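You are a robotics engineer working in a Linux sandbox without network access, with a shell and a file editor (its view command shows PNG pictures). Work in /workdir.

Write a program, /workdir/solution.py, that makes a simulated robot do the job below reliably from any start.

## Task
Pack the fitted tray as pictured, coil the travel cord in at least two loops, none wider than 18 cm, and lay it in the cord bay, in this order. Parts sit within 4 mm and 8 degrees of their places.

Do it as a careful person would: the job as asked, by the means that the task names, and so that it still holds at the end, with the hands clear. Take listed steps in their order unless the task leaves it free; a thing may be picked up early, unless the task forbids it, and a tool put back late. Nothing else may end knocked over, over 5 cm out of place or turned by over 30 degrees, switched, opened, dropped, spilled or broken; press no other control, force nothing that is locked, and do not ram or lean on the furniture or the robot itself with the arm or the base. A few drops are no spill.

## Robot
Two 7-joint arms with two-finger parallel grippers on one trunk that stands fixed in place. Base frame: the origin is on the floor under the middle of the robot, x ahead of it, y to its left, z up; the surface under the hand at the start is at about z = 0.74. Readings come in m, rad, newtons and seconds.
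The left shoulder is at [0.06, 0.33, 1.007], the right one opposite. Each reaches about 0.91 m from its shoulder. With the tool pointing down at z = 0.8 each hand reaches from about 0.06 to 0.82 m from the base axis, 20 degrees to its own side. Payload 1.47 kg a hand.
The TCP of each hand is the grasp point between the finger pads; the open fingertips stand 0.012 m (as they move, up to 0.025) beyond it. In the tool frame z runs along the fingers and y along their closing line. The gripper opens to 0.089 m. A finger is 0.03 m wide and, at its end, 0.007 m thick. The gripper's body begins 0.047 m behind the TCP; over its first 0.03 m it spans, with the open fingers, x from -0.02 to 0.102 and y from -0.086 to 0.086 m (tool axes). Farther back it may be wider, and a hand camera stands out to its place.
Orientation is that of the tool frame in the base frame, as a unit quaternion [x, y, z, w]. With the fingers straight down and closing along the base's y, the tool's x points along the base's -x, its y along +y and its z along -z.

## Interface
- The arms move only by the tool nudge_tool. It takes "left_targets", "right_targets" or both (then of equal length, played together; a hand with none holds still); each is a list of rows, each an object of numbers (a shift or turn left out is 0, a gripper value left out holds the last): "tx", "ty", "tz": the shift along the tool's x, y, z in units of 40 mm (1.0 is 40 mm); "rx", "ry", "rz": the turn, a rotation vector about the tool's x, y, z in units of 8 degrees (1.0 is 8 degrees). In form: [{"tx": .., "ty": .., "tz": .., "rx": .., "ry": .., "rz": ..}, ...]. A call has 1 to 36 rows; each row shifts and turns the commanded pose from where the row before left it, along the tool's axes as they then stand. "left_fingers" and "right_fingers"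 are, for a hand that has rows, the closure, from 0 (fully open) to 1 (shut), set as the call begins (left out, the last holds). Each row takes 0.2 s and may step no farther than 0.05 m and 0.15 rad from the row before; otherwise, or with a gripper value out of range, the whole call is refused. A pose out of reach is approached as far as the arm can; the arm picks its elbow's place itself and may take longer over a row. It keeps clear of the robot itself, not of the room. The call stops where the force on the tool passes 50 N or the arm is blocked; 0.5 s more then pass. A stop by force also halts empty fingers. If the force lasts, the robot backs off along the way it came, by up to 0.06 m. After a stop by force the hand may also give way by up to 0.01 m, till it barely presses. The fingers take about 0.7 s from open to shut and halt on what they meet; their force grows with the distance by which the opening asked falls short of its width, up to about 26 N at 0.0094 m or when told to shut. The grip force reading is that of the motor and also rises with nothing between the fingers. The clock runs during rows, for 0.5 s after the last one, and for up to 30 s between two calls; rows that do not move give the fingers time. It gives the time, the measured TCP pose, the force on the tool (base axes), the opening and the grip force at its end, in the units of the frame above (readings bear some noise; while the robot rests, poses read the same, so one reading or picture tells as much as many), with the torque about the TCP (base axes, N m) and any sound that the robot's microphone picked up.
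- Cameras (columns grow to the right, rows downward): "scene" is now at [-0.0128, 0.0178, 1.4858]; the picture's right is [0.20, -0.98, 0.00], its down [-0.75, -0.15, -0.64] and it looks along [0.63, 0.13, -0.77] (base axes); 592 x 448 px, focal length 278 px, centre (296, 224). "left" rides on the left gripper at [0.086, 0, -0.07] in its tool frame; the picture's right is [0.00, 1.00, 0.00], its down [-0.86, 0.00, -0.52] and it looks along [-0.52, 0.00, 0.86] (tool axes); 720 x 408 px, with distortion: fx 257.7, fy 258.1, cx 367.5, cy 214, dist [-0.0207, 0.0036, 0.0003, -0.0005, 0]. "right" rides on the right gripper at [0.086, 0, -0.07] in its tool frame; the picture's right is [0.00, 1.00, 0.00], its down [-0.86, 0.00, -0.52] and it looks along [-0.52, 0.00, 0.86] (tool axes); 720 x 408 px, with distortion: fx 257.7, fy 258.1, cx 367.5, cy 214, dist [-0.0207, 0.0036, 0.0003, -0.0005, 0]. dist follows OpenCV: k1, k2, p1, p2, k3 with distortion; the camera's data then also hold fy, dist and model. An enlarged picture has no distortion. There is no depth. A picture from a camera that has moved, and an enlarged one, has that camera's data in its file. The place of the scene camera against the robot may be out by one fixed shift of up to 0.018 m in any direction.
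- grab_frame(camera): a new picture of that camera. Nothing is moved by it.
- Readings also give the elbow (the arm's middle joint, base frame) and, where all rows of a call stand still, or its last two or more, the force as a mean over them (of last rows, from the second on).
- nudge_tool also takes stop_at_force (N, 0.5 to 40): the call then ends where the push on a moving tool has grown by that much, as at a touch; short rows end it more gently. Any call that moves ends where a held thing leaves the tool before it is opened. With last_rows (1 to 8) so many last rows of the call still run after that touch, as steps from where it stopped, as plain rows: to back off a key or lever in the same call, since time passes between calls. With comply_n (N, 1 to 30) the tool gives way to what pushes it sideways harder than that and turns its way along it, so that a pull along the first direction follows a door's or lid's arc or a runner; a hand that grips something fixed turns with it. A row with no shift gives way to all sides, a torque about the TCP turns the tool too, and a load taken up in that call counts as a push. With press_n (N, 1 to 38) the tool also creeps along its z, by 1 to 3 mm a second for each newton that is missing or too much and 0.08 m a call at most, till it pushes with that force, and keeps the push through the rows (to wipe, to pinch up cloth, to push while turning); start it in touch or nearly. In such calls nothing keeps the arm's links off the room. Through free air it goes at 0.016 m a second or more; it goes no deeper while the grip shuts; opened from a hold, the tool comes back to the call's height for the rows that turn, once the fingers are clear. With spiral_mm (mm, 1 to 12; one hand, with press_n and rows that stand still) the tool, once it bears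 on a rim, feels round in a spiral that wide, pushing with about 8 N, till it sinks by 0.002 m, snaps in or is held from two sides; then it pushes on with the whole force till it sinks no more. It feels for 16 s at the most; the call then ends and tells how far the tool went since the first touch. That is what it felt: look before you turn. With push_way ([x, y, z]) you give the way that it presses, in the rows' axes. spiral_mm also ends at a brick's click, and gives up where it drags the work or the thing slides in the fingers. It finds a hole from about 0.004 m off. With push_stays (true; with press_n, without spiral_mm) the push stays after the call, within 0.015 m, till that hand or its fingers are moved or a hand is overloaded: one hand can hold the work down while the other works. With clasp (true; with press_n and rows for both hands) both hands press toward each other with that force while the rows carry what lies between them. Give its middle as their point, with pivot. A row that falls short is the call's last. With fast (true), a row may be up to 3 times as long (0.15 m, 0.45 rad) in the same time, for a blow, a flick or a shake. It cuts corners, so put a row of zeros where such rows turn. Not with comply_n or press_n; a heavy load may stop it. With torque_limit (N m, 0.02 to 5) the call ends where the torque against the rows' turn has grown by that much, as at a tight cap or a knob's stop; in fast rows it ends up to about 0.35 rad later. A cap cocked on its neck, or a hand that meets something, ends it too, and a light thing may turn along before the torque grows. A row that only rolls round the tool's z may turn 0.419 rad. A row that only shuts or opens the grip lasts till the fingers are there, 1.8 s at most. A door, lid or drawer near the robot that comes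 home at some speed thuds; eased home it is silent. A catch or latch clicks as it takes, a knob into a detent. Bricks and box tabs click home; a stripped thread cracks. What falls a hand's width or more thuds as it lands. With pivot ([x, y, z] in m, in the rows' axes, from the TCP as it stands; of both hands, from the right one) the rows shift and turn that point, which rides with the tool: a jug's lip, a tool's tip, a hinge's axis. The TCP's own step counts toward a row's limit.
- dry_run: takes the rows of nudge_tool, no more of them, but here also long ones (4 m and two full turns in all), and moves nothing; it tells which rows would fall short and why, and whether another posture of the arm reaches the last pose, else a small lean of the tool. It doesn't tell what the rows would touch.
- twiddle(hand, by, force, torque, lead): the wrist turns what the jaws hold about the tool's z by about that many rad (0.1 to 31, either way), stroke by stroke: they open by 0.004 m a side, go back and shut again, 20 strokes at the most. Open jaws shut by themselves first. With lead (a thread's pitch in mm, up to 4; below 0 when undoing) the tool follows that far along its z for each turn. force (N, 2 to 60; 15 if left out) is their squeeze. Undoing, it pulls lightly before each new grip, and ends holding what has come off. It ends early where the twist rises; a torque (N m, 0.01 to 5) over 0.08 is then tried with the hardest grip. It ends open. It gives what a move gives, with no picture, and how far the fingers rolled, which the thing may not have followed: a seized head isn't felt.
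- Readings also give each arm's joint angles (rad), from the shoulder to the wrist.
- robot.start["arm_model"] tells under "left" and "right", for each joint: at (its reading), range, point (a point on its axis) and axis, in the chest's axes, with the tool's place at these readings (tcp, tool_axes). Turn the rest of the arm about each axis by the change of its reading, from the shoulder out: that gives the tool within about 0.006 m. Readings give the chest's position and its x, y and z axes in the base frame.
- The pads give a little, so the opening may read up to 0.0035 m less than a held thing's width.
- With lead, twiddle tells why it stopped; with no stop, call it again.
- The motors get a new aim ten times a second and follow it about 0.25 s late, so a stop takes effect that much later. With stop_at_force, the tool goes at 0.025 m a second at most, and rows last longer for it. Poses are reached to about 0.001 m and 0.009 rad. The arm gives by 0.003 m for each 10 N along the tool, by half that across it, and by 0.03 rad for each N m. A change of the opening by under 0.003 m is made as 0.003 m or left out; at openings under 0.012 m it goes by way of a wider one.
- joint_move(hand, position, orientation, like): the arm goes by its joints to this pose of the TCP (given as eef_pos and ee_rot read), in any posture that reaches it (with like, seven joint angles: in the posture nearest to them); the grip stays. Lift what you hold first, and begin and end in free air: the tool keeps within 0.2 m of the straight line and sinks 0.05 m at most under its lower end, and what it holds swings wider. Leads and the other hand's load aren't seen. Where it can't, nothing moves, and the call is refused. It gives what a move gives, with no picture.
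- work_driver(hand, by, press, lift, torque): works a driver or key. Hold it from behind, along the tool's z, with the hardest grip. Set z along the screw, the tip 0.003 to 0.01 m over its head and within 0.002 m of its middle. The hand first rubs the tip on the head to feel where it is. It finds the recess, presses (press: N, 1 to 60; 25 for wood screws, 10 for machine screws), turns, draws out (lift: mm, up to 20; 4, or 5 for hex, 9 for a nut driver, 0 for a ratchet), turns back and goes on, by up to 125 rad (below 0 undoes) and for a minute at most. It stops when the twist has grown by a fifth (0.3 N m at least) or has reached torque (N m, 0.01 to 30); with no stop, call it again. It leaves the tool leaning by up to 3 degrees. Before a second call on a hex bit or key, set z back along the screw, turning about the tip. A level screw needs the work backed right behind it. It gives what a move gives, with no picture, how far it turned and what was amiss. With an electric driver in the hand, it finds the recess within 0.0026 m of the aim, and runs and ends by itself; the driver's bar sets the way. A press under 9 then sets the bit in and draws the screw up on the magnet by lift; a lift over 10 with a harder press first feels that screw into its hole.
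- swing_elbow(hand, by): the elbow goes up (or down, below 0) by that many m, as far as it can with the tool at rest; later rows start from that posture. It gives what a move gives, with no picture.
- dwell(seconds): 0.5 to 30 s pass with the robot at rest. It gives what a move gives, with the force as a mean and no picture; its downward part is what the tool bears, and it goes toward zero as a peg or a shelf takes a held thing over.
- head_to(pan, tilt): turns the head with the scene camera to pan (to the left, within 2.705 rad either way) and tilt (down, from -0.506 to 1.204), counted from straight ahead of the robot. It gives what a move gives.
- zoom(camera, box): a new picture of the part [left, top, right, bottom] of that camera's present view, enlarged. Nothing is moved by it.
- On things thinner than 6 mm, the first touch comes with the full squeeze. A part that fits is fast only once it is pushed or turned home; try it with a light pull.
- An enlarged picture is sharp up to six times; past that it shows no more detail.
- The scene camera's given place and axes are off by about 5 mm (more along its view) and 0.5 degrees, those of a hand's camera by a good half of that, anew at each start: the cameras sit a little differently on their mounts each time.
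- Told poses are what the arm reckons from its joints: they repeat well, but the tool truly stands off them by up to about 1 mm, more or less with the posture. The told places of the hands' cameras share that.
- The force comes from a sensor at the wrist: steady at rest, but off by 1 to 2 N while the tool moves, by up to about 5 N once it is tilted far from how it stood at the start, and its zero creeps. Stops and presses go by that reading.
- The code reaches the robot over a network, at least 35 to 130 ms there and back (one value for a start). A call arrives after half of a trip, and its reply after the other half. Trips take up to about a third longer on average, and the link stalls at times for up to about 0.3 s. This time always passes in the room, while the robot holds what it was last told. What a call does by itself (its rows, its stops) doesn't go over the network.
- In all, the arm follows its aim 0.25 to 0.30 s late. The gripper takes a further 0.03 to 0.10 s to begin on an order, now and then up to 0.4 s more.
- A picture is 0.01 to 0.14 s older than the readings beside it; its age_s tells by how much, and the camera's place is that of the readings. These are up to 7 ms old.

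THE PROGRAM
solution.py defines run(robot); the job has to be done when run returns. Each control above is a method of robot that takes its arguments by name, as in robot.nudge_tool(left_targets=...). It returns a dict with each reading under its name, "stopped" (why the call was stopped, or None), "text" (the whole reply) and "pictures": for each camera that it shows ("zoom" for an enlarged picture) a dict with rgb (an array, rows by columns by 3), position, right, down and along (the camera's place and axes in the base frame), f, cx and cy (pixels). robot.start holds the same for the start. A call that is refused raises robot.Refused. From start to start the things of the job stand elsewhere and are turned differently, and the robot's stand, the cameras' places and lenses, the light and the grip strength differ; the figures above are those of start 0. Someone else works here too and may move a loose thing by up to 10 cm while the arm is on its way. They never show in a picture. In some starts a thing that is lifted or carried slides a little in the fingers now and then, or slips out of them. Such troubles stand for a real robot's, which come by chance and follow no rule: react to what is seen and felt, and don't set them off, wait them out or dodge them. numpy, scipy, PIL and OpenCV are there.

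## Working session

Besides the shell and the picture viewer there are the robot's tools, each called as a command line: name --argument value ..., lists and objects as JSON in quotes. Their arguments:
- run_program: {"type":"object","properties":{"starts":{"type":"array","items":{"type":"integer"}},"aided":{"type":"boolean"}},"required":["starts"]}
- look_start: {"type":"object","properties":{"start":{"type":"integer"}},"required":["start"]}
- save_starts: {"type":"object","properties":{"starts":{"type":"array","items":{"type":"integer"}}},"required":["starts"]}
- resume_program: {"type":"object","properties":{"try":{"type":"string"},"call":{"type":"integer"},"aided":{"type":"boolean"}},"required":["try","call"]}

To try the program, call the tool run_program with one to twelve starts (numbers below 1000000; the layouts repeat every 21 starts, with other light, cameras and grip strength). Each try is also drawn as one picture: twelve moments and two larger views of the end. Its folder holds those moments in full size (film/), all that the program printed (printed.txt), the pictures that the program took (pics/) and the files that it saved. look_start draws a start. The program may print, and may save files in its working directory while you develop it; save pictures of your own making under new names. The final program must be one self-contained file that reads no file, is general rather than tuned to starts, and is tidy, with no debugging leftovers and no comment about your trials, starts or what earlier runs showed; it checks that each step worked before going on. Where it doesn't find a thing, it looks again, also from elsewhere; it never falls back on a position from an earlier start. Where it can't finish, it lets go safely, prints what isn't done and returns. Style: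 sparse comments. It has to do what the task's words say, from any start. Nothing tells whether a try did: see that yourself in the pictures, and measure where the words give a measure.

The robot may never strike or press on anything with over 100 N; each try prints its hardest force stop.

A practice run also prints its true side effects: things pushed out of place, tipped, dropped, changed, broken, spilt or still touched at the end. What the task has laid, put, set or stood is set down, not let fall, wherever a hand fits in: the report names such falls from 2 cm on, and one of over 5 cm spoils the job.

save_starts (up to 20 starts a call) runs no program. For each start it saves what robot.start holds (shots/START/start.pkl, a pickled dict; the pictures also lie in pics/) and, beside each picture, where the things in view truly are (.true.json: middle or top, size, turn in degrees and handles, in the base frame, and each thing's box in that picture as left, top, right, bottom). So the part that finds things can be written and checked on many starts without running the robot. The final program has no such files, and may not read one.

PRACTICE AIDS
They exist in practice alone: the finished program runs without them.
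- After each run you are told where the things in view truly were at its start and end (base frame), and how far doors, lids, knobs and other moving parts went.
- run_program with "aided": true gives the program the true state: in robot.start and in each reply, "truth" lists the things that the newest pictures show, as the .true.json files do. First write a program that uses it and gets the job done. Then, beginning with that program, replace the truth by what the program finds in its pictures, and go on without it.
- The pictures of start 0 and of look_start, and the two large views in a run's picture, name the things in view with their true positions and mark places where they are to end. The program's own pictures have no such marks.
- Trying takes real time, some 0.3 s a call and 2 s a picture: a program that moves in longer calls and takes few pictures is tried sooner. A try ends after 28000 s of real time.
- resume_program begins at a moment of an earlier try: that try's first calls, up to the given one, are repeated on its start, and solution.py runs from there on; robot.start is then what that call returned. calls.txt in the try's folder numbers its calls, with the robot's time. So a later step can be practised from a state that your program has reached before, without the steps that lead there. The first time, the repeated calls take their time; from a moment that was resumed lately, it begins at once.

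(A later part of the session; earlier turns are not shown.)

```bash
cd /workdir && cat dev/src/57_look.py
```

```text
# ---------------------------------------------------------------- surveying the table

ORDER = ["diffuser", "nozzle", "adapter", "spray", "cap", "brush", "dryer"]
LEFT_TRAY = [((-0.06, 0.05, 0.27), (-0.02, 0.02), -100), ((-0.06, -0.06, 0.27), (-0.02, -0.02), 70)]
LEFT_SIDE = [((-0.05, 0.2, 0.3), (0.05, 0.35), 30), ((0.1, 0.25, 0.3), (0.08, 0.35), 20)]
RIGHT_TRAY = [((-0.06, -0.05, 0.27), (-0.02, -0.02), 100), ((-0.1, -0.02, 0.3), (-0.05, -0.02), 0),
              ((-0.08, -0.12, 0.3), (-0.03, -0.1), -70)]
RIGHT_SIDE = [((-0.06, -0.25, 0.35), (-0.02, -0.33), -70), ((-0.18, -0.37, 0.33), (-0.16, -0.37), 0),
              ((0.14, -0.34, 0.33), (0.16, -0.34), 0), ((-0.02, -0.55, 0.35), (0.0, -0.42), 90)]
FRONT = [((-0.22, -0.1, 0.33), (-0.22, -0.05), 80), ((-0.25, 0.06, 0.33), (-0.22, 0.1), 80)]
ROUND = [((-0.08, 0.07, 0.24), (0, 0), -20), ((-0.08, -0.09, 0.24), (0, 0), 25)]
ALL_ROUND = [((0.16 * x, 0.16 * y, 0.2), (0, 0), facing) for x, y, facing in ((0, -1, -90), (1, 0, 0), (0, 1, 90), (-1, 0, 180))]
FOUND = 0.38


class Surveyor(Bench):
    """Knows where things are; upset holds the parts that may have fallen."""

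    def __init__(self, robot):
        super().__init__(robot)
        self.upset = set()

    def overlook_tray(self):
        """A view of the whole tray, and its rough pose."""
        for eye in ((0.55, 0.09, 1.17), (0.52, -0.02, 1.2), (0.45, 0.2, 1.2), (0.6, 0.12, 1.12)):
            view = self.glance(self.left, vec(*eye), vec(eye[0] + 0.03, eye[1], TABLE), 0)
            tray = spot_tray(view) if view else None
            if tray is not None:
                return view, fit_tray([view], tray)[0]
        raise Trouble("the tray is nowhere to be seen")

    def survey(self):
        room = self.room
        first, tray = self.overlook_tray()
        left = [first] + self.tour(self.left, tray, LEFT_TRAY)
        beside = self.tour(self.left, tray, LEFT_SIDE)
        right = self.tour(self.right, tray, RIGHT_TRAY)
        loose = self.tour(self.right, tray, RIGHT_SIDE)
        views = left + beside + right + loose
        hands = [self.left] * len(left + beside) + [self.right] * len(right + loose)
        room.tray, share = fit_tray(views, tray, hands=hands)
        log("tray", room.tray, round(share, 2))  #D
        for hand in self.hands:
            own = [view for view, owner in zip(views, hands) if owner is hand]
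            hand.tint = table_tint(own, room.tray)
            for view in own:
                view.tint = hand.tint
        room.carve(views, ~room.walls)
        room.find_walls()
        for name in ORDER:
            self.search(name, beside if name == "dryer" else loose)

    def spots(self, views):
        """Where something might rest within these views."""
        spots = box_points(np.arange(0.25, 1.05, 0.005), np.arange(-0.7, 0.6, 0.005), [TABLE])
        inside = [np.abs(view.project(spots) / view.rgb.shape[1::-1] - 0.5).max(1) < 0.48 for view in views]
        spots = spots[(np.sum(inside, 0) >= min(2, len(views))) & (Relief(self.room.walls * TALL).at(spots) == 0)]
        spots[self.room.on_tray(spots), 2] = FLOOR
        return spots

    def search(self, name, views, leads=()):
        """Look for a part anywhere in these views, and leaning near any of the leads."""
        spots = self.spots(views)
        for other, T in self.room.parts.items():
            if other != name:
                spots = spots[np.linalg.norm(spots[:, :2] - T[:2, 3], axis=1) > 0.02]
        low = Relief(self.room.seen).at(spots) < TABLE + 0.15
        falls = [None, *FALLS.get(name, [])] if name in self.upset else [None]
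        fits = [find(name, views, some, fall) for some in (spots[low], spots[~low]) if len(some) for fall in falls]
        if name in self.upset:
            fits = [(T, closeness(name, T, views)) for T, _ in fits]
        fits = sorted(fits, key=lambda fit: -fit[1])[:3]
        if leads and (not fits or fits[0][1] < 0.72):
            leaning = [loosened(name, T, views) for T in [*leads, *[T for T, _ in fits]]]
            fits += [(T, closeness(name, T, views) - 0.06) for T in leaning]
        T, score = max(fits, key=lambda fit: fit[1], default=(None, 0))
        log("search", name, *([] if T is None else [T[:3, 3], T[:3, 2].round(2)]), np.array([s for _, s in fits]).round(2))  #D
        self.room.parts.pop(name, None)
        if score > FOUND:
            self.room.parts[name] = right_way_up(name, T, views) if leads else T
            self.room.forget(name)
        return score > FOUND

    def examine(self, name):
        """Look at a part that may have fallen from all round."""
        room = self.room
        for _ in range(2):
            T = room.parts[name]
            middle = moved(T, MIDDLES[name])
            views = self.tour(self.left if middle[1] > room.tray[1] + 0.03 else self.right, middle, ALL_ROUND, 0.25)
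            if room.on_tray(middle):
                self.refit_tray(views)
            if not self.search(name, views, [T]):
                return
            if np.linalg.norm(moved(room.parts[name], MIDDLES[name]) - middle) < 0.06:
                break
        log("examined", name, moved(room.parts[name], MIDDLES[name]), room.parts[name][:3, 2].round(2), truth(self, name) and [truth(self, name)[k] for k in ("centre", "tilt", "yaw")])  #D
        self.upset.discard(name)

    def others(self, name):
        return [piece for other, T in self.room.parts.items() if other != name for piece in placed(other, T)]

    def confirm(self, name, views):
        """Fit a part anew near where it was last seen."""
        if name not in self.room.parts:
            return False
        T = self.room.parts[name]
        spread = vec(0.004, 0.004, 0, 0, 0, 0.1 * (name in PERIODS or fallen(T)))
        above = RING_TOP if np.linalg.norm((T - self.place(name))[:2, 3]) < 0.01 else 0
        starts = [frame(shift, np.eye(3)) @ T for shift in np.r_[[vec(0, 0, 0)], box_points((-0.003, 0.003), (-0.003, 0.003), [0])]]
        fit, score = best_fit(name, starts, views, spread, (4, 2.5, 1.5, 1.5), above=above)
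        colour = likeness(name, fit, views)
        log("confirm", name, (fit - T)[:3, 3] * 1000, round(np.degrees(rotvec(fit[:3, :3] @ T[:3, :3].T)[2]), 1), round(colour, 2), round(score / (colour + 1e-9), 2))  #D
        there = colour > 0.2 and score > 0.55 * colour
        if there:
            self.room.parts[name] = fit
        return there

    def place(self, name):
        """The pose in which a part belongs."""
        x, y, z, yaw = PLACES[name]
        T = frame(from_tray(self.room.tray, vec(x, y, TABLE + z)), yawed(self.room.tray[2] + np.radians(yaw)))
        if name == "cap" and "spray" in self.room.parts:
            T[:2, 3] = self.room.parts["spray"][:2, 3]
        return T

    def refit_tray(self, views):
        """Follow the tray, and what lies in it, if it has been pushed."""
        room, hidden = self.room, self.others(None)
        tray, share = room.tray, 0
        for shift in np.r_[[vec(0, 0, 0)], box_points((-0.004, 0.004), (-0.004, 0.004), [0])]:
            if share < 0.8:
                tray, share = max((tray, share), fit_tray(views, room.tray + shift, hidden, reaches=(3.9, 3, 2, 1.5)), key=lambda fit: fit[1])
        if share < 0.5:
            view, tray = self.overlook_tray()
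            tray, share = fit_tray([view, *views, *self.tour(self.left, tray, LEFT_TRAY)], tray, hidden)
        log("refit tray", (tray - room.tray) * 1000, round(share, 2))  #D
        if share > 0.5:
            change = frame(vec(*tray[:2], 0), yawed(tray[2] - room.tray[2])) @ frame(-vec(*room.tray[:2], 0), np.eye(3))
            if np.abs(tray - room.tray)[:2].max() > 0.0025:
                room.parts = {name: change @ T if room.on_tray(T[:3, 3]) else T for name, T in room.parts.items()}
            room.tray = tray

    def beside_tray(self, points):
        return to_tray(self.room.tray, points)[..., 1] < -TRAY_HALF[1]

    def review_loose(self):
        """Look again at everything to the right of the tray."""
        room = self.room
        views = self.tour(self.right, room.tray, RIGHT_SIDE)
        room.carve(views, self.beside_tray(CELLS))
        for name in [name for name, T in room.parts.items() if self.beside_tray(T[:3, 3])]:
            if self.confirm(name, views) or self.search(name, views):
                room.forget(name)

    def review(self, name):
        """Look again at a part that is on or near the tray."""
        room = self.room
        middle = moved(room.parts[name], MIDDLES[name])
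        if middle[1] > room.tray[1] + 0.2:
            views = self.tour(self.left, room.tray, LEFT_SIDE)
            if not self.confirm(name, views):
                self.search(name, views)
            return
        views = self.tour(self.left if middle[1] > room.tray[1] else self.right, middle, ROUND, 0.25)
        if room.on_tray(middle):
            self.refit_tray(views)
        if not self.confirm(name, views):
            self.upset.add(name)

    def locate(self, name):
        """The present pose of a part, from new pictures."""
        room = self.room
        if name in room.parts and name not in self.upset:
            self.review_loose() if self.beside_tray(room.parts[name][:3, 3]) else self.review(name)
        if name in room.parts and name in self.upset:
            self.examine(name)
        for hand, stops in ((self.right, RIGHT_SIDE), (self.right, RIGHT_TRAY), (self.right, FRONT), (self.left, LEFT_SIDE)):
            if name not in room.parts and self.search(name, self.tour(hand, room.tray, stops)) and name in self.upset:
                self.examine(name)
        if name not in room.parts:
            self.upset.add(name)
            raise Trouble(f"the {name} is nowhere to be seen")
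        return room.parts[name]
```

```bash
cd /workdir && cat dev/src/58_pack.py
```

```text
# ---------------------------------------------------------------- packing

PLACES = {  # x, y, height and yaw in the tray's frame
    "diffuser": (0.010, 0.048, 0.005, 0), "nozzle": (0.090, 0.150, 0.005, 90), "adapter": (0.090, 0.085, 0.005, 90),
    "spray": (0.090, 0.028, 0.005, 0), "cap": (0.090, 0.028, 0.0543, 0), "brush": (0.085, -0.096, 0.005, -90),
    "dryer": (-0.1106, 0.139, 0.041, 0)}
BAY = vec(-0.039, -0.098, FLOOR)
BAY_HALF = vec(0.080, 0.084)
SPARE_SPOTS = box_points((-0.18, -0.09, 0, 0.08), (-0.27, -0.34, -0.41), [TABLE])
HOVER = 0.06
DRYER_DETOUR = vec((-0.125, 0.27, 0.81), (-0.245, 0.19, 0.81), (-0.245, -0.06, 0.81))  # draws its cord off the tray
OPENING = 0.013
FEELING = np.r_[[vec(0, 0, 0)], 0.003 * yawed(np.arange(6) * np.pi / 3)[:, :, 0]]
ANY = range(0, 360, 12)
HOLDS = {  # headings of the hand on the upright part, the width gripped, and how low the fingers go
    "diffuser": [(ANY, 0.051, 0.037)],
    "nozzle": [((90, 270), 0.056, 0.028)],
    "adapter": [((0, 180), 0.032, 0.027), ((90, 270), 0.038, 0.027)],
    "spray": [(ANY, 0.028, 0.022)],
    "cap": [(ANY, 0.028, 0.004)],
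}
ROUGH_HOLDS = {"nozzle": [(ANY, 0.056, 0.003)], "adapter": [(ANY, 0.048, 0.012)]}  # good enough to fetch it
# Parts that are held off their middle may sag: the point held, the greatest angle, and the hinge at their heavy end.
Sag = collections.namedtuple("Sag", "pad most heel axis")
SAGS = {"dryer": Sag(vec(0.054, 0, 0) + 0.058 * HANDLE_WAY, 0.95, vec(0.07, 0, 0), vec(1, 0, 0)),
        "brush": Sag(vec(-0.015, 0, 0.0155), 0.65, vec(0.073, 0, 0), vec(0, 1, 0))}
Plan = collections.namedtuple("Plan", "cost hand grip width goal twist route", defaults=[None])


def grip(pad, R, width, depth, cost):
    """The tool pose whose fingertips stand depth beyond the point pad, with the width gripped and its cost."""
    return frame(pad - R[:, 2] * (tip_depth(width) - depth), R), width, cost


def grips(name, rough=False):
    """Grips in the part's own frame."""
    def across(pad, yaws, rolls, width, depth):
        return [grip(pad, aim(yaw, pitch) @ turn([roll, 0, 0]), width, depth - 0.011 * abs(roll), 2 * abs(roll) + abs(pitch))
                for yaw in yaws for pitch in np.radians([-12, 0, 12]) for roll in np.radians(rolls)]

    def upright(holds, extra):
        return [grip(UP * (low + 0.009 * np.cos(pitch) + 0.015 * abs(np.sin(pitch))) - short * yawed(yaw)[:, 0],
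                     aim(yaw, pitch), width, 0.009, extra + 2 * pitch ** 2 + 200 * short)
                for yaws, width, low in holds for yaw in np.radians(yaws) for pitch in np.radians([-15, -8, *range(0, 61, 6)])
                for short in ((0, 0.005) if pitch > 0.7 else (0,))]

    if name == "dryer":
        return across(SAGS[name].pad, [heading(HANDLE_WAY)], range(-16, 17, 4), 0.0357, 0.011)
    if name == "brush":
        return across(SAGS[name].pad, (0, np.pi), range(-36, 37, 4), 0.016, 0.009)
    return upright(HOLDS[name], 0) + upright(ROUGH_HOLDS.get(name, []) if rough else [], 0.7)


def lying_grips(name, T, yaws, pitches):
    """Grips from above across the body of a fallen part, in its own frame."""
    points, ways = np.concatenate(SHAPES[name]), []
    middle = moved(T, 0.45 * points[:, 2].max() * UP)
    for yaw, pitch, ahead, high in itertools.product(yaws, np.radians(pitches), (0, 0.005, 0.01), (0, 0.004, 0.008)):
        R = aim(yaw, pitch)
        pad = middle + ahead * yawed(yaw)[:, 0] + high * UP
        G, width, cost = grip(pad, R, round(np.ptp(moved(T, points) @ R[:, 1]), 3), 0.009, 60 * (ahead + high))
        ways.append((np.linalg.solve(T, G), width, cost))
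    return ways


def sagged(name, held, count=1, most=None):
    """Poses in the tool's axes of a held part as it pivots between the pads, its heavy end down."""
    if name not in SAGS:
        return [held]
    pad, heel = moved(held, SAGS[name].pad), moved(held, SAGS[name].heel)
    angles = np.linspace(0, SAGS[name].most if most is None else most, count + 1) * np.sign(pad - heel)[0]
    return [hinged(pad, vec(0, angle, 0)) @ held for angle in angles]


def laying(name, plan, held):
    """Tool poses that set a part down: one, or if it sags, several that lay it on its heavy end and then flat."""
    if name not in SAGS:
        return [plan.goal @ np.linalg.inv(held)]
    sag, level = SAGS[name], np.linalg.inv(plan.grip)
    angle = rotvec(held[:3, :3] @ level[:3, :3].T)[1] * np.sign(moved(level, sag.pad) - moved(level, sag.heel))[0]
    poses = sagged(name, held, int(np.ceil(angle / 0.1)) if angle > 0.08 else 0, -angle)
    turns = [rotvec(poses[-1][:3, :3].T @ T[:3, :3]) @ sag.axis for T in poses]
    return [plan.goal @ hinged(sag.heel, angle * sag.axis) @ np.linalg.inv(T) for T, angle in zip(poses, turns)]


def spun(T, angles):
    return [T @ frame(0, yawed(angle)) for angle in angles]


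def effort(hand, relief, poses, gaps):
    """The cost of working at these tool poses (infinite if out of reach or too tight), and the turn of the wrist."""
    cost, wound = np.full(len(poses), np.inf), np.zeros(len(poses))
    for gap in np.unique(gaps):
        i = np.flatnonzero((gaps == gap) & (poses[:, 2, 2] < -0.3) & hand.chain.near_enough(poses[:, :3, 3], poses[:, :3, :3]))
        i = i[relief.hand(poses[i, :3, 3], poses[i, :3, :3], gap, 0.004) > 0.0012]
        if not len(i):
            continue
        p, R = poses[i, :3, 3], poses[i, :3, :3]
        tight = sum(relief.hand(p - 0.015 * R[:, :, 2], R, gap, r) < 0.002 for r in (0.008, 0.016, 0.028))
        q, miss = hand.chain.inverse(p + 0.002 * outward(hand, p), R)
        miss += hand.chain.inverse(p + HOVER * UP, R, q, 16)[1]
        stretch = np.minimum(hand.chain.inverse(p + 0.02 * outward(hand, p), R, q, 16)[1], 0.02)
        fine = (miss < 0.001) & (np.abs(q[:, 6]) < 2.75) & (relief.arm(hand.chain.forward(q)[2]) > 0)
        cost[i] = np.where(fine, 0.3 * tight + 80 * stretch + 0.02 * q[:, 6] ** 2 + 0.3 * q[:, 4] ** 2, np.inf)
        wound[i] = np.sign(hand.chain.axes[0, 2]) * (q[:, 0] + q[:, 2] - q[:, 6])
    return cost, wound


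class Packer(Surveyor):
    """Picks the parts up and sets them down."""

    cord_trails = True

    def plans(self, name, T, goals, ways):
        """Plans to take a part from T to one of the goals with one of the grips; the best first."""
        relief, (G, widths, costs) = self.room.relief(name), map(np.array, zip(*ways))
        found = []
        for hand in self.hands:
            take, before = effort(hand, relief, T @ G, widths + OPENING)
            best = np.argsort(take + costs)[:min(np.isfinite(take).sum(), 60)]
            for goal in goals if len(best) else ():
                leave, after = effort(hand, relief, goal @ G[best], widths[best] + 0.008)
                spin = after - before[best] + wrap(spin_of(goal[:3, :3] @ T[:3, :3].T) - after + before[best])
                total = take[best] + costs[best] + leave + 0.1 * spin ** 2
                found += [Plan(c, hand, G[i], widths[i], goal, s) for c, i, s in zip(total, best, spin) if np.isfinite(c)]
        return sorted(found, key=lambda plan: plan.cost)

    def route(self, name, plan, start, end):
        """Tool poses that carry the part as low as may be between two tool poses, or None."""
        relief, hand, a, b = self.room.relief(name), plan.hand, start[:3, 3], end[:3, 3]
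        load = np.concatenate([moved(T, np.concatenate(SHAPES[name])[::2]) for T in sagged(name, np.linalg.inv(plan.grip))])
        spin = plan.twist + wrap(spin_of(end[:3, :3] @ start[:3, :3].T) - plan.twist)
        tilt = rotvec(yawed(-spin) @ end[:3, :3] @ start[:3, :3].T)
        tumbling = np.linalg.norm(tilt) > 0.9
        lines = [[a, a + at * (b - a) + bow * unit(np.cross(UP, b - a)), b]
                 for bow in (0, 0.04, -0.04, 0.08, -0.08, 0.13, -0.13) for at in (0.3, 0.5, 0.7)]
        if name == "dryer" and self.cord_trails:
            lines = [[a, *from_tray(self.room.tray, DRYER_DETOUR), b]]
        ways = []
        for line in lines:
            p = resample(np.array(line), min(0.015, (np.linalg.norm(b - a) + 0.01) / (30 if tumbling else 4 + 4 * abs(spin))))
            u = np.linspace(0, 1, len(p))
            R = yawed(spin * u) @ turn(np.outer(u ** 2 if tumbling else np.minimum(3 * u, 1), tilt)) @ start[:3, :3]
            need = 0.012 - np.minimum(relief.above(p, R, load, 0.012), relief.hand(p, R, plan.width, 0.012))
            lift = maximum_filter1d(need.clip(0.015), 5)
            ways.append((lift.mean() + lift.max() + 0.003 * len(p), p + np.outer(lift, UP), R))
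        for _, p, R in sorted(ways, key=lambda way: way[0])[:8]:
            q, miss = hand.chain.inverse(p, R)
            if p[:, 2].max() < 1.0 and miss.max() < 0.001 and relief.arm(hand.chain.forward(q)[2]).min() > 0:
                return list(zip(p, R))
        return None

    def workable(self, name, T, plans):
        routed = (plan._replace(route=self.route(name, plan, T @ plan.grip, plan.goal @ plan.grip)) for plan in plans[:12])
        return next((plan for plan in routed if plan.route), None)

    def upright_plans(self, name, T):
        """Plans that bring a part to its place, or else to the cord bay for a better grip."""
        twists, place = np.arange(0, 2 * np.pi, PERIODS.get(name, np.pi / 12)), self.place(name)
        plan = self.workable(name, T, self.plans(name, T, spun(place, twists), grips(name)))
        options, staged = [plan] if plan else [], np.linalg.norm(to_tray(self.room.tray, T[:3, 3]) - BAY) < 0.02
        if name == "dryer" or plan and (plan.cost < 1.5 or staged):
            return options
        for yaw in np.arange(0, PERIODS.get(name, 0.1), np.pi / 6):
            stop = frame(from_tray(self.room.tray, BAY), yawed(yaw))
            onward = self.plans(name, stop, spun(place, twists), grips(name))
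            if onward:
                options += [way._replace(cost=way.cost + 0.5 * onward[0].cost)
                            for way in self.plans(name, T, spun(stop, twists), grips(name, True))]
        return options

    def fallen_plans(self, name, T):
        """Plans that turn a fallen part toward upright on the bare table, or else lay it there for a better grip."""
        spots = np.r_[[moved(T, MIDDLES[name])], from_tray(self.room.tray, SPARE_SPOTS)] * [1, 1, 0] + TABLE * UP
        spots = spots[self.room.relief(name).at(spots, 0.04) < TABLE + 0.001]
        spots = spots[np.argsort(np.linalg.norm(spots - T[:3, 3], axis=1))[:3]]
        yaws = [heading(T[:3, 2])] if T[2, 2] > -0.85 else heading(T[:3, 0]) + np.arange(4) * np.pi / 2
        options = []
        for yaw in yaws:
            R = turn(-min(np.arccos(0.999 * T[2, 2]), np.pi / 2) * yawed(yaw)[:, 1]) @ T[:3, :3]
            goals = [grounded(name, Q @ R, spot) for spot in spots for Q in yawed(np.arange(8) * np.pi / 4)]
            options += self.plans(name, T, goals, lying_grips(name, T, [yaw], range(-34, -17, 4)))
        goals = [grounded(name, yawed(side - yaws[0]) @ T[:3, :3], spot) for spot in spots[1:] for side in (-np.pi / 2, np.pi / 2)]
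        ways = lying_grips(name, T, [yaws[0], yaws[0] + np.pi], range(-24, 49, 12))
        return options + [way._replace(cost=way.cost + 3) for way in self.plans(name, T, goals, ways)]

    def plan(self, name, T):
        options = self.fallen_plans(name, T) if name in FALLS and fallen(T) else self.upright_plans(name, T)
        plan = self.workable(name, T, sorted(options, key=lambda way: way.cost))
        if not plan:
            raise Trouble(f"the {name} cannot be reached")
        return plan

    def seated(self, name):
        T, place = self.room.parts[name], self.place(name)
        off = moved(T, MIDDLES[name]) - moved(place, MIDDLES[name])
        twist = wrap(spin_of(T[:3, :3] @ place[:3, :3].T), PERIODS[name]) if name in PERIODS else 0
        log("seated?", name, off * 1000, round(np.degrees(twist), 1))  #D
        return np.linalg.norm(off) < 0.0045 and abs(twist) < np.radians(7) and T[2, 2] > np.cos(np.radians(7))

    def pick(self, name, plan):
        """Close the hand on the part; gives the part's pose in the tool's axes."""
        hand, parts = plan.hand, self.room.parts
        tool, before = parts[name] @ plan.grip, parts[name]
        self.go(hand, tool[:3, 3] + HOVER * UP, tool[:3, :3])
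        hand.fingers(plan.width + OPENING)
        view = hand.look(moved(before, MIDDLES[name]), 0.2)
        if not self.confirm(name, [view]) or np.abs(parts[name] - before)[:3, 3].max() > 0.006:
            raise Trouble(f"the {name} has been moved")
        tool = parts[name] @ plan.grip
        p, R = tool[:3, 3], tool[:3, :3]
        near = p - 0.015 * R[:, 2]
        hand.move(vec(*near[:2], hand.p[2]), R)
        if hand.follow([(near, R), (p, R)], stop_at_force=6):
            self.upset.add(name)
            hand.move(hand.p + HOVER * UP)
            raise Trouble(f"the fingers met something beside the {name}")
        hand.fingers(0)
        log("gripped", name, hand.side, round(hand.gap, 4), plan.width, (hand.p - p) * 1000, hand.read("gripper_force"))  #D
        if not 0.62 * plan.width < hand.gap < plan.width + 0.004:
            self.upset.add(name)
            self.release(hand, plan.width + OPENING)
            raise Trouble(f"the grip on the {name} is wrong")
        held = np.linalg.solve(frame(hand.p, hand.R), parts[name])
        held[1, 3] = np.linalg.inv(plan.grip)[1, 3]
        return held

    def release(self, hand, gap):
        hand.fingers(gap)
        back = hand.p - 0.015 * hand.R[:, 2]
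        hand.follow([(back, hand.R), (back + (HOVER - 0.015) * UP, hand.R)])

    def in_hand(self, name, hand, poses):
        """The held part's pose in the tool's axes, fitted to a new picture from each of these."""
        tool = frame(hand.p, hand.R)
        view = hand.look(moved(tool @ poses[0], MIDDLES[name]), 0.16)
        T, score = best_fit(name, [tool @ T for T in poses], [view], vec(0.004, 0.001, 0.004, 0, 0.1, 0), (5, 3, 2, 1.5, 1.5), about=tool)
        log("in hand", (np.linalg.solve(tool, T) - poses[0])[:3, 3] * 1000, np.degrees(rotvec(tool[:3, :3].T @ T[:3, :3] @ poses[0][:3, :3].T)[1]).round(1), round(score, 2))  #D
        return np.linalg.solve(tool, T)

    def carry(self, name, hand, poses, **options):
        """Move with a part in the hand, and notice if it is lost."""
        parts = self.room.parts
        held = np.linalg.solve(frame(hand.p, hand.R), parts[name])
        stop = hand.follow(poses, **options)
        parts[name] = frame(hand.p, hand.R) @ held
        if hand.gap < 0.004 or "left the tool" in (stop or ""):
            log("LOST", name, stop, hand.gap, parts[name][:3, 3])  #D
            middle = moved(parts[name], MIDDLES[name])
            parts[name] = grounded(name, parts[name][:3, :3], vec(*middle[:2], FLOOR if self.room.on_tray(middle) else TABLE))
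            self.upset.add(name)
            hand.move(hand.p + HOVER * UP)
            raise Trouble(f"the {name} slipped out of the fingers")
        return stop

    def convey(self, name, hand, route):
        """Carry a part along its route till it is held up or slides to a thinner place; gives the way come, if so."""
        gap, stage = hand.gap, 2 if name == "spray" else len(route)
        for i in range(0, len(route), stage):
            stop = self.carry(name, hand, route[i:i + stage])
            if stop or hand.gap < gap - 0.005:
                log("SLID", name, stop, hand.gap)  #D
                return route[:i + 1 + np.argmin([np.linalg.norm(p - hand.p) for p, _ in route[i:i + stage]])]
        return None

    def set_down(self, name, plan, held):
        """Lower the part by touch; where it bears on a rim, try a little to the side. Tells if it went down."""
        hand, tools = plan.hand, laying(name, plan, held)
        p, R, high = tools[0][:3, 3], tools[0][:3, :3], []
        for shift in [*FEELING, None]:
            at = p + (FEELING[np.argmin(np.array(high) - 0.002 * (np.arange(len(high)) == 0))] if shift is None else shift)
            self.carry(name, hand, [(vec(*at[:2], max(hand.p[2] + 0.004 * bool(high), p[2] + 0.02)), R), (at + 0.02 * UP, R)], stop_at_force=6)
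            self.carry(name, hand, [(at - 0.004 * UP, R)], step=0.002, stop_at_force=4)
            high.append(hand.p[2] - p[2])
            log("down", len(tools), (hand.p - p) * 1000, hand.read("wrist_force"))  #D
            if high[-1] < (0.0105 if name in SAGS else 0.0055):
                break
        if high[-1] > 0.0105:
            return False
        if name in SAGS and (len(tools) > 1 or high[-1] > 0.002):
            self.carry(name, hand, [(T[:3, 3] + at - p, T[:3, :3]) for T in tools], step=0.003, stop_at_force=9)
            log("laid", (hand.p - tools[-1][:3, 3]) * 1000, hand.read("wrist_force"))  #D
        if name == "cap" and plan.goal[2, 3] > RIM:
            for force in (16, 24):
                self.carry(name, hand, [(hand.p - 0.012 * UP, R)], step=0.001, stop_at_force=force)
                log("push", force, (hand.p - p) * 1000, hand.read("wrist_force"))  #D
                if hand.p[2] - p[2] < high[-1] - 0.0011:
                    break
            hand.move(vec(*at[:2], hand.p[2] + 0.0005), R)
        return True

    def transfer(self, name, plan):
        """Take a part to the plan's goal, or else back to where it was."""
        hand, parts = plan.hand, self.room.parts
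        held = self.pick(name, plan)
        start, before, first = (hand.p, hand.R), parts[name], self.in_hand(name, hand, [held])
        route = self.route(name, plan, frame(*start), plan.goal @ np.linalg.inv(held)) or plan.route
        route = route[:1] + route[1::2] + route[-1:]
        back = self.convey(name, hand, route)
        log("carried", "lift", round(max(p[2] for p, _ in route) - start[0][2], 3), round(hand.gap, 4), hand.read("wrist_force"))  #D
        if not back:
            second = self.in_hand(name, hand, sagged(name, first, 8))
            slide = second @ np.linalg.inv(first)
            if np.abs(second - first)[:3, 3].max() > 0.0035 or np.linalg.norm(rotvec(slide[:3, :3])) > 0.08:
                held = slide @ held
            if not self.set_down(name, plan, held) and self.room.on_tray(plan.goal[:3, 3]):
                back = route
        if back:
            self.carry(name, hand, [(p + 0.02 * UP, R) for p, R in back[::-1]])
            self.carry(name, hand, [start], step=0.004, stop_at_force=9 if name in SAGS else 4)
        if back or fallen(before):
            self.upset.add(name)
        parts[name] = before if back else plan.goal
        self.cord_trails &= name != "dryer" or bool(back)
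        self.release(hand, plan.width + 0.008)
        if back:
            self.refit_tray(self.tour(self.right, self.room.tray, RIGHT_TRAY))
            raise Trouble(f"the {name} had to be put back")

    def pack(self, name):
        for _ in range(12):
            try:
                T = self.locate(name)
                if self.seated(name):
                    return
                plan = self.plan(name, T)
                log("plan", name, plan.hand.side, round(plan.cost, 2), "tilt", round(np.degrees(np.arccos(-0.9999 * (T @ plan.grip)[2, 2]))), "spin", round(np.degrees(plan.twist)), plan.goal[:3, 3], NCALL[0])  #D
                self.transfer(name, plan)
            except Trouble as trouble:
                print(trouble)
                log("TROUBLE", trouble, NCALL[0])  #D
        raise Trouble(f"the {name} is not in its place")

    def check_parts(self, names):
        """Look the packed parts over, and put right what has shifted."""
        views = self.tour(self.right, self.room.tray, RIGHT_TRAY) + self.tour(self.left, self.room.tray, LEFT_TRAY)
        self.refit_tray(views)
        for name in names:
            if not (self.confirm(name, views) and self.seated(name)):
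                self.pack(name)
```

```bash
cd /workdir && cat dev/src/60_trace.py dev/src/90_main.py; sed -n 1,200p dev/src/62_coil.py
```

```text
# ---------------------------------------------------------------- tracing the cord

CORD_LENGTH = 1.10
CORD_STEP = 0.01
UNSEEN = 0.45
# A search's breadth and grain, the usual bend, the price of height, the grey that counts as black,
# the worth of a broad black patch, and its box in the tray's frame.
Search = collections.namedtuple("Search", "beam grain curl weight dark patch box")
LOOSE = Search(1200, vec(2, 2, 3, 150, 150) / 1000, 0, 3.5, 0.36, UNSEEN, vec((-0.5, -0.9, 0), (0.3, 0.5, 0.79)))
LIFTED = LOOSE._replace(beam=2500, weight=0.2, box=vec((-0.5, -0.9, 0), (0.3, 0.5, 0.83)))
COILED = Search(3000, vec(2.5, 2.5, 5, 180, 300) / 1000, 0.15, 2.0, 0.3, 0.6, vec((-0.16, -0.22, 0), (0.065, 0.01, 0.8)))


def cord_evidence(view, search, hidden):
    """Per pixel: 1 on thin black lines, about a half where it cannot be told, else 0."""
    grey = view.rgb.mean(2)
    width = view.f * 0.005 / max(view.p[2] - FLOOR, 0.1)
    ground = cv2.morphologyEx(grey, cv2.MORPH_CLOSE, disc(2.2 * width))
    black = np.clip(2 - grey / np.median(grey) / search.dark, 0, 1)
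    thin = np.clip((0.85 - grey / (ground + 1)) / 0.45, 0, 1)
    evidence = black * np.maximum(thin, search.patch)
    evidence[view.gripper() | view.cover(hidden)] = UNSEEN
    return cv2.GaussianBlur(evidence.astype(np.float32), (0, 0), 0.25 * width)


def doubt(seen):
    return 3 * ((1 - seen) ** 2).mean(0)


def trace_cord(views, maps, root, way, tray, search, length):
    """The cord's middle line from its root on, by a beam search over all views; with its support."""
    beam = search.beam
    widths = [view.f * 0.0035 / (view.p[2] - FLOOR) for view in views]
    bends = np.array(list(itertools.product(np.arange(-4, 5) * 0.09, np.arange(-2, 3) * 0.11)))
    shifts = box_points(*[np.arange(-3, 4) * 0.002] * 3)
    paths = (root + shifts)[:, None]
    angles = np.tile([heading(way), np.arcsin(way[2])], (len(paths), 1))
    last, cost, support = np.zeros((len(paths), 2)), 2e4 * (shifts ** 2).sum(1), np.zeros((len(paths), 0))
    for n in range(int(round(length / CORD_STEP))):
        odd = bends - [search.curl * (n > 12), 0]
        a = angles[:, None] + bends
        step = CORD_STEP * np.stack([np.cos(a[..., 0]) * np.cos(a[..., 1]),
                                     np.sin(a[..., 0]) * np.cos(a[..., 1]), np.sin(a[..., 1])], -1)
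        ends = paths[:, -1, None] + step
        seen = np.array([sample(m, v.project(np.stack([ends, ends - step / 2])), UNSEEN).mean(0)
                         for m, v in zip(maps, views)])
        at = to_tray(tray, ends)
        height = at[..., 2] - np.where((np.abs(at[..., :2]) < TRAY_HALF).all(-1), FLOOR, TABLE) - 0.0025
        prior = (cost[:, None] + 2 * ((odd ** 2).sum(1) + ((bends - last[:, None]) ** 2).sum(-1))
                 + search.weight * np.abs(height) + 150 * np.maximum(-0.002 - height, 0)
                 + 100 * np.abs(at - np.clip(at, *search.box)).sum(-1))
        picks = np.argsort((prior + doubt(seen)).ravel())[:8 * beam]
        cells = np.c_[ends.reshape(-1, 3)[picks], a.reshape(-1, 2)[picks]] / search.grain
        picks = picks[np.sort(np.unique(cells.round() @ 1009.0 ** np.arange(5), return_index=True)[1])]
        i, j = np.unravel_index(picks[:3 * beam], prior.shape)
        seen = seen[:, i, j]
        if paths.shape[1] > 12:
            for k, view in enumerate(views):  # pixels that the path already explains count less
                old, new = view.project(paths[:, :-10]), view.project(ends[i, j])[:, None]
                near = np.clip(((old[i] - new) ** 2).sum(-1).argmin(1), 1, old.shape[1] - 2)
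                along, off = unit(old[i, near + 1] - old[i, near - 1]), new[:, 0] - old[i, near]
                off -= along * np.clip((off * along).sum(1), -2 * widths[k], 2 * widths[k])[:, None]
                seen[k] *= np.clip(np.linalg.norm(off, axis=1) / widths[k], 0.55, 1)
        total = prior[i, j] + doubt(seen)
        keep = np.argsort(total)[:beam]
        i, j, cost = i[keep], j[keep], total[keep]
        paths, angles, last = np.concatenate([paths[i], ends[i, j, None]], 1), a[i, j], bends[j]
        support = np.c_[support[i], seen.mean(0)[keep]]
    return paths[0], support[0]


def covered(views, points):
    """Which of these points lie behind something black in all views that show them."""
    marks = []
    for view in views:
        grey = view.rgb.mean(2)
        marks.append(sample(np.where(view.gripper(), np.nan, grey / np.median(grey)).astype(np.float32), view.project(points)))
    return ~(np.array(marks) > 0.45).any(0) & np.isfinite(marks).any(0)


def headings(cord):
    return np.degrees(np.unwrap(heading(np.gradient(cord, axis=0))))


def loop_widths(cord):
    """The widths of the whole turns that the cord makes round its middle, counted back from its end."""
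    angle = np.unwrap(heading(cord - cord[len(cord) // 5:].mean(0)))
    turns = np.abs(angle - angle[-1]) // (2 * np.pi)
    loops = [cord[turns == n, :2] for n in range(int(turns.max()))]
    return [np.linalg.norm(loop[:, None] - loop, axis=2).max() for loop in loops]


# ---------------------------------------------------------------- the job

def withdraw(bench):
    """Set down whatever a hand still holds, and take both hands clear."""
    for hand in bench.hands:
        try:
            if hand.gap > 0.0025 and hand.read("gripper_force") > 15:
                hand.move(vec(*hand.p[:2], PLUG_GRIP), step=0.005, stop_at_force=4)
                bench.release(hand, hand.gap + OPENING)
            bench.park(hand)
        except Trouble as trouble:
            print(trouble)


def run(robot):
    bench, done = Coiler(robot), []
    try:
        bench.survey()
        for name in ORDER:
            bench.pack(name)
            done.append(name)
        bench.coil()
        bench.tidy_coil()
        done.append("cord")
        bench.check_parts([name for name in ORDER if name != "spray"])
        print("The tray is packed and the cord is coiled in its bay.")
    except Trouble as trouble:
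        print(f"Stopped because {trouble}. Not done:", ", ".join(n for n in [*ORDER, "cord"] if n not in done) or "the last check")
    finally:
        withdraw(bench)
# ---------------------------------------------------------------- coiling the cord

# The cord is springy, so no twist may stay in it. Its plug is first led round to lie across it; this ring is pinched
# shut and turned once more round, which makes the second loop. Both loops are then carried into the bay together.
# Keys of a stroke: x, y in the tray's frame, z, then the heading, bank and pitch of the cord in the grip.
STRETCH = vec((-0.225, -0.66, 1.0, -80), (-0.175, -0.61, 0.90, -60), (-0.005, -0.45, 0.80, 10), (0.055, -0.40, 0.79, 40))
AROUND = vec((0.095, -0.36, 0.80, 60), (0.055, -0.23, 0.82, 130), (-0.065, -0.17, 0.83, 200), (-0.145, -0.2, 0.81, 245),
             (-0.23, -0.2, 0.795, 250), (-0.33, -0.228, 0.785, 244))
RAISED = vec(-0.205, -0.30, 0.88, -85)
ROUND_AGAIN = vec((-0.2, -0.35, 0.91, 75), (-0.125, -0.35, 0.83, 80), (-0.138, -0.276, 0.825, 112), (-0.176, -0.21, 0.825, 142),
                  (-0.22, -0.16, 0.82, 168), (-0.25, -0.125, 0.81, 185), (-0.25, -0.125, 0.79, 185))
OVER_WALL = vec((-0.205, -0.09, 0.84, 205, 15, 15), (-0.18, -0.095, 0.895, 215, 14, 28), (-0.15, -0.10, 0.922, 240, 14, 32),
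                (-0.12, -0.10, 0.93, 280, 14, 38), (-0.085, -0.10, 0.928, 320, 10, 38), (-0.072, -0.11, 0.905, 337, 5, 30),
                (-0.072, -0.12, 0.86, 337, 5, 18))
SWEEP = vec((-0.075, -0.11, 0.9, 337, 10, 30), (-0.08, -0.095, 0.93, 330, 25, 38), (-0.04, -0.08, 0.935, 337, 28, 35),
            (-0.05, -0.1, 0.91, 337, 15, 28))
INTO_BAY = vec((-0.073, -0.144, 0.815, 338, 0, 8), (-0.074, -0.152, 0.777, 339, 0, 0))
BAY_RIM = resample(vec((-0.124, -0.01, RIM), (-0.124, -0.187, RIM), (0.046, -0.187, RIM), (0.046, -0.01, RIM)), 0.002)
OVER_BAY = [((-0.04, -0.16, 0.27), (-0.04, -0.17), 90), ((-0.14, -0.15, 0.27), (-0.05, -0.17), 90),
            ((0.03, -0.15, 0.27), (-0.04, -0.17), 90), ((-0.07, -0.1, 0.27), (-0.12, -0.1), 0)]
LEAD, PINCH_AT, TAIL = 0.19, 0.627, 0.053  # from the dryer to the first and to the second loop, and from that to the plug
WATCH = ((-0.16, 0.18, 0.195), (-0.17, -0.07, 0.04), 75)
PLUG_GRIP = TABLE + 0.026
STACKED = 0.0053  # the opening at which the strands lie one above the other, so that each is clamped
WORKING = ((0.014, 0.2), (0.02, -0.2), (0.014, 0), (0.026, 0.3), (0.02, -0.3), (0.032, 0))  # openings and turns that settle them
WRIST_PLAY = 160
OVER_CORD = [((-0.205, -0.36, 0.38), (-0.205, -0.36), 90), ((-0.005, -0.16, 0.38), (-0.105, -0.13), 90),
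             ((-0.275, -0.16, 0.38), (-0.205, -0.11), 90), ((-0.175, -0.01, 0.38), (-0.175, 0.02), 90)]
Crossing = collections.namedtuple("Crossing", "first tail point heading angle")


def crossing(cord):
    """Where the cord's end lies across it, or None."""
    fine = resample(cord, 0.002)
    s, angle = np.linspace(0, CORD_LENGTH, len(fine)), headings(fine)
    apart = np.linalg.norm(fine[:, None, :2] - fine[:, :2], axis=2)
    apart[(s[:, None] > s - 0.25) | (s < 0.8) | (s[:, None] < 0.35)] = 1
    i, j = np.unravel_index(apart.argmin(), apart.shape)
    between = angle[i] - angle[j] + 360
    if apart[i, j] < 0.004 and 10 < between < 130:
        return Crossing(s[i], CORD_LENGTH - s[j], (fine[i] + fine[j]) / 2, angle[i] - between / 2, between)
    return None


def leaned(hand, p, R):
    """The same attitude, tipped outward as far as the arm needs to reach the point."""
    way, angle = outward(hand, p), np.radians(np.arange(0, 45, 0.5))
    far, high = (p - hand.chain.shoulder) @ way, p[2] - hand.chain.shoulder[2]
    wrist = np.hypot(far - 0.247 * np.sin(angle) - 0.076 * np.cos(angle), high + 0.247 * np.cos(angle) - 0.076 * np.sin(angle))
    more = angle[(wrist < 0.638).argmax()] - np.arcsin(R[:, 2] @ way)
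    return turn(max(more, 0) * np.clip((far - 0.55) / 0.07, 0, 1) * np.cross(way, UP)) @ R


class Coiler(Packer):
    """Coils the cord with the right hand; back tells whether the tool's x points back along the cord."""

    wound = None  # the plug's heading with all the turns that it has been given
    left_at = None  # where the cord's end was last let go

    def pose(self, key, back):
        p, (course, bank, pitch) = from_tray(self.room.tray, key[:3]), np.radians(np.r_[key, 0, 0][3:6])
        R = Rot.from_euler("ZYX", [self.room.tray[2] + course, -pitch, bank]).as_matrix()
        R = leaned(self.right, p, R @ aim(np.pi * back))
        return p - 0.022 * (R[:, 2] + UP), R

    def key(self, point, course):
        return np.r_[to_tray(self.room.tray, point), course - np.degrees(self.room.tray[2])]

    def stroke(self, keys, back=True, wound=360):
        """Carry the cord through the keys; the plug is wound by so much more than the cord in the grip."""
        hand, keys, poses = self.right, [np.r_[key, 0, 0][:6] for key in keys], []
        for a, b in zip(keys, keys[1:]):
            n = int(max(np.linalg.norm(b[:3] - a[:3]) / 0.022, np.linalg.norm(b[3:] - a[3:]) / 7)) + 1
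            poses += [(self.pose(key, back), key[3]) for key in np.linspace(a, b, n + 1)[1:]]
        stop = hand.follow([pose for pose, _ in poses])
        log("stroke", stop, keys[-1][:4], (hand.p - poses[-1][0][0]) * 1000, np.degrees(np.linalg.norm(rotvec(hand.R.T @ poses[-1][0][1]))).round(1), hand.read("joint angles").round(2), hand.gap)  #D
        self.wound = wound + min(poses, key=lambda entry: np.linalg.norm(entry[0][0] - hand.p))[1]
        self.left_at = hand.p
        if hand.gap < 0.0025:
            raise Trouble("the cord slipped out of the fingers")
        if stop:
            raise Trouble(f"the hand with the cord was {stop}")

    def line(self, views, search=LOOSE, length=CORD_LENGTH, hidden=None):
        """Trace the cord; hidden holds, for each view, the pieces of what stands before it."""
        dryer, brush = self.room.parts["dryer"], placed("brush", self.place("brush"))
        root = moved(dryer, vec(0.054, 0, 0) + 0.136 * HANDLE_WAY)
        maps = [cord_evidence(view, search, [*brush, *pieces]) for view, pieces in zip(views, hidden or [[]] * len(views))]
        return trace_cord(views, maps, root, dryer[:3, :3] @ HANDLE_WAY, self.room.tray, search, length)

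    def trace(self):
        """The cord's line and the plug's pose."""
        self.right.fingers(0)
        views = self.tour(self.right, self.room.tray, OVER_CORD)
        cord, support = self.line(views)
        plug = self.find_plug(cord[-1], views)
        self.wound = headings(cord)[-1] if self.wound is None else self.wound
        log("trace", support.mean().round(2), support.min().round(2), "end", to_tray(self.room.tray, cord[-1]), headings(cord)[-1].round(), self.course(plug).round(), *[np.array([x]).ravel() for x in crossing(cord) or ()]); np.save(f"trace_{TAG[0]}.npy", cord)  #D
        return cord, plug

    def find_plug(self, near, views=None):
        """Look for the plug near a point, then where it was left, then all over the table."""
        def open_ground(spots):
            at = to_tray(self.room.tray, spots)[:, :2]
            return spots[~self.room.on_tray(spots) | (np.abs(at - BAY[:2]) < BAY_HALF).all(1)]

        def around(point, reach, views=None):
            spots = point * [1, 1, 0] + box_points(*[np.arange(-reach, reach, 0.004)] * 2, [TABLE])
            spots[self.room.on_tray(spots), 2] = FLOOR
            spots = open_ground(spots)
            return find("plug", views or self.tour(self.right, point, ROUND, 0.3), spots) if len(spots) else (None, 0)

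        plug, score = around(near, 0.06, views) if views else (None, 0)
        if score < 0.35:
            plug, score = around(near, 0.06)
        if score < 0.33 and self.left_at is not None:
            plug, score = around(self.left_at, 0.13)
        for stops in (OVER_CORD, RIGHT_SIDE, FRONT):
            if score < 0.33:
                log("plug not found", round(score, 2))  #D
                views = self.tour(self.right, self.room.tray, stops)
                plug, score = around(find("plug", views, open_ground(self.spots(views)))[0][:3, 3], 0.02)
        if score < 0.33:
            raise Trouble("the plug is nowhere to be seen")
        log("plug at", to_tray(self.room.tray, plug[:3, 3]), np.degrees(heading(plug[:3, 0])).round(), round(score, 2))  #D
        return plug

    def course(self, plug):
        return self.wound + np.degrees(wrap(heading(plug[:3, 0]) - np.radians(self.wound)))

    def take_plug(self, plug, back):
        """Grip the plug; gives the key of the grip."""
        hand, gap = self.right, 0.038 if self.room.on_tray(plug[:3, 3]) else 0.05
        for height in (HOVER, 0):
            key = self.key(vec(*(plug[:3, 3] - 0.006 * plug[:3, 0])[:2], plug[2, 3] + 0.017), self.course(plug))
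            p, R = self.pose(key, back)
            if height:
                self.go(hand, p + height * UP, R)
                hand.fingers(gap)
                fit, score = best_fit("plug", [plug], [hand.look(plug[:3, 3], 0.16)], vec(0.004, 0.004, 0, 0, 0, 0.1), (5, 3, 2, 1.5))
                log("plug", (fit - plug)[:3, 3] * 1000, round(score, 2))  #D
                if score < 0.25:
                    raise Trouble("the plug has been moved")
                plug = fit
        if Relief(stamp(np.zeros_like(self.room.seen), self.room.tray_pieces())).hand(p, R, gap, 0) < -0.002:
            raise Trouble("the plug lies too near a wall of the tray")
        hand.move(p + 0.025 * UP, R)
        hand.move(p, R, stop_at_force=6)
        if hand.p[2] > p[2] + 0.007 or not 0.015 < hand.fingers(0) < 0.036:
            self.release(hand, gap)
            raise Trouble("the grip on the plug is wrong")
        return key

    def lead(self, plug, keys, back):
        """Take the plug through the keys and set it down under the last."""
        hand = self.right
        first = self.take_plug(plug, back)
        last = vec(*keys[-1][:2], PLUG_GRIP + 0.0005, keys[-1][3])
        self.stroke([first, first + vec(0, 0, 0.025, 0), *keys, last + vec(0, 0, 0.012, 0)], back, 0)
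        if hand.gap < 0.012:
            raise Trouble("the plug slid through the fingers")
        hand.move(*self.pose(last, back), step=0.002, stop_at_force=3)
        for gap in (0.029, 0.033, 0.04, 0.05, 0.065):
            hand.fingers(gap)
        hand.move(hand.p + 0.025 * UP, step=0.004)
        hand.move(hand.p + 0.05 * UP)
        hand.fingers(0)

    def straight_course(self, point):
        """The heading of the cord at which the wrist is in the middle of its range."""
        return np.degrees(heading(point - self.right.chain.shoulder)) + 9

    def unwind(self):
        """Turn the plug back, grip by grip, till the cord has no loops; gives the plug's pose."""
        for i in range(5):
            TAG[0] = f"a{i}"  #D
            _, plug = self.trace()
            course = self.course(plug)
            turned = course - self.straight_course(plug[:3, 3])
            if abs(turned) < WRIST_PLAY:
                return plug
            way, half_turns = np.sign(turned), np.ceil((abs(turned) - WRIST_PLAY) / 180)
            spot = vec(-0.2, -0.42, 0.82)
            end = way * max(way * self.straight_course(from_tray(self.room.tray, spot)) + 180 * half_turns - WRIST_PLAY, 0)
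            log("unwind", course, half_turns, end)  #D
            above = self.key(vec(*plug[:2, 3], 0.92), course)
            self.lead(plug, [above, vec(-0.22, -0.55, 0.97, (course + 3 * end) / 4), vec(*spot, end)], half_turns % 2)
        raise Trouble("the cord stays twisted")

    def make_loop(self):
        """Lay the cord's end across it; gives the crossing."""
        self.lead(self.unwind(), STRETCH, False)
        TAG[0] = "b"  #D
        self.lead(self.find_plug(from_tray(self.room.tray, STRETCH[-1, :3])), AROUND, True)
        for i in range(4):
            TAG[0] = f"c{i}"  #D
            cord, plug = self.trace()
            cross = crossing(cord)
            if cross and abs(cross.first - PINCH_AT) < 0.015 and abs(cross.tail - TAIL) < 0.012:
                return cross
```

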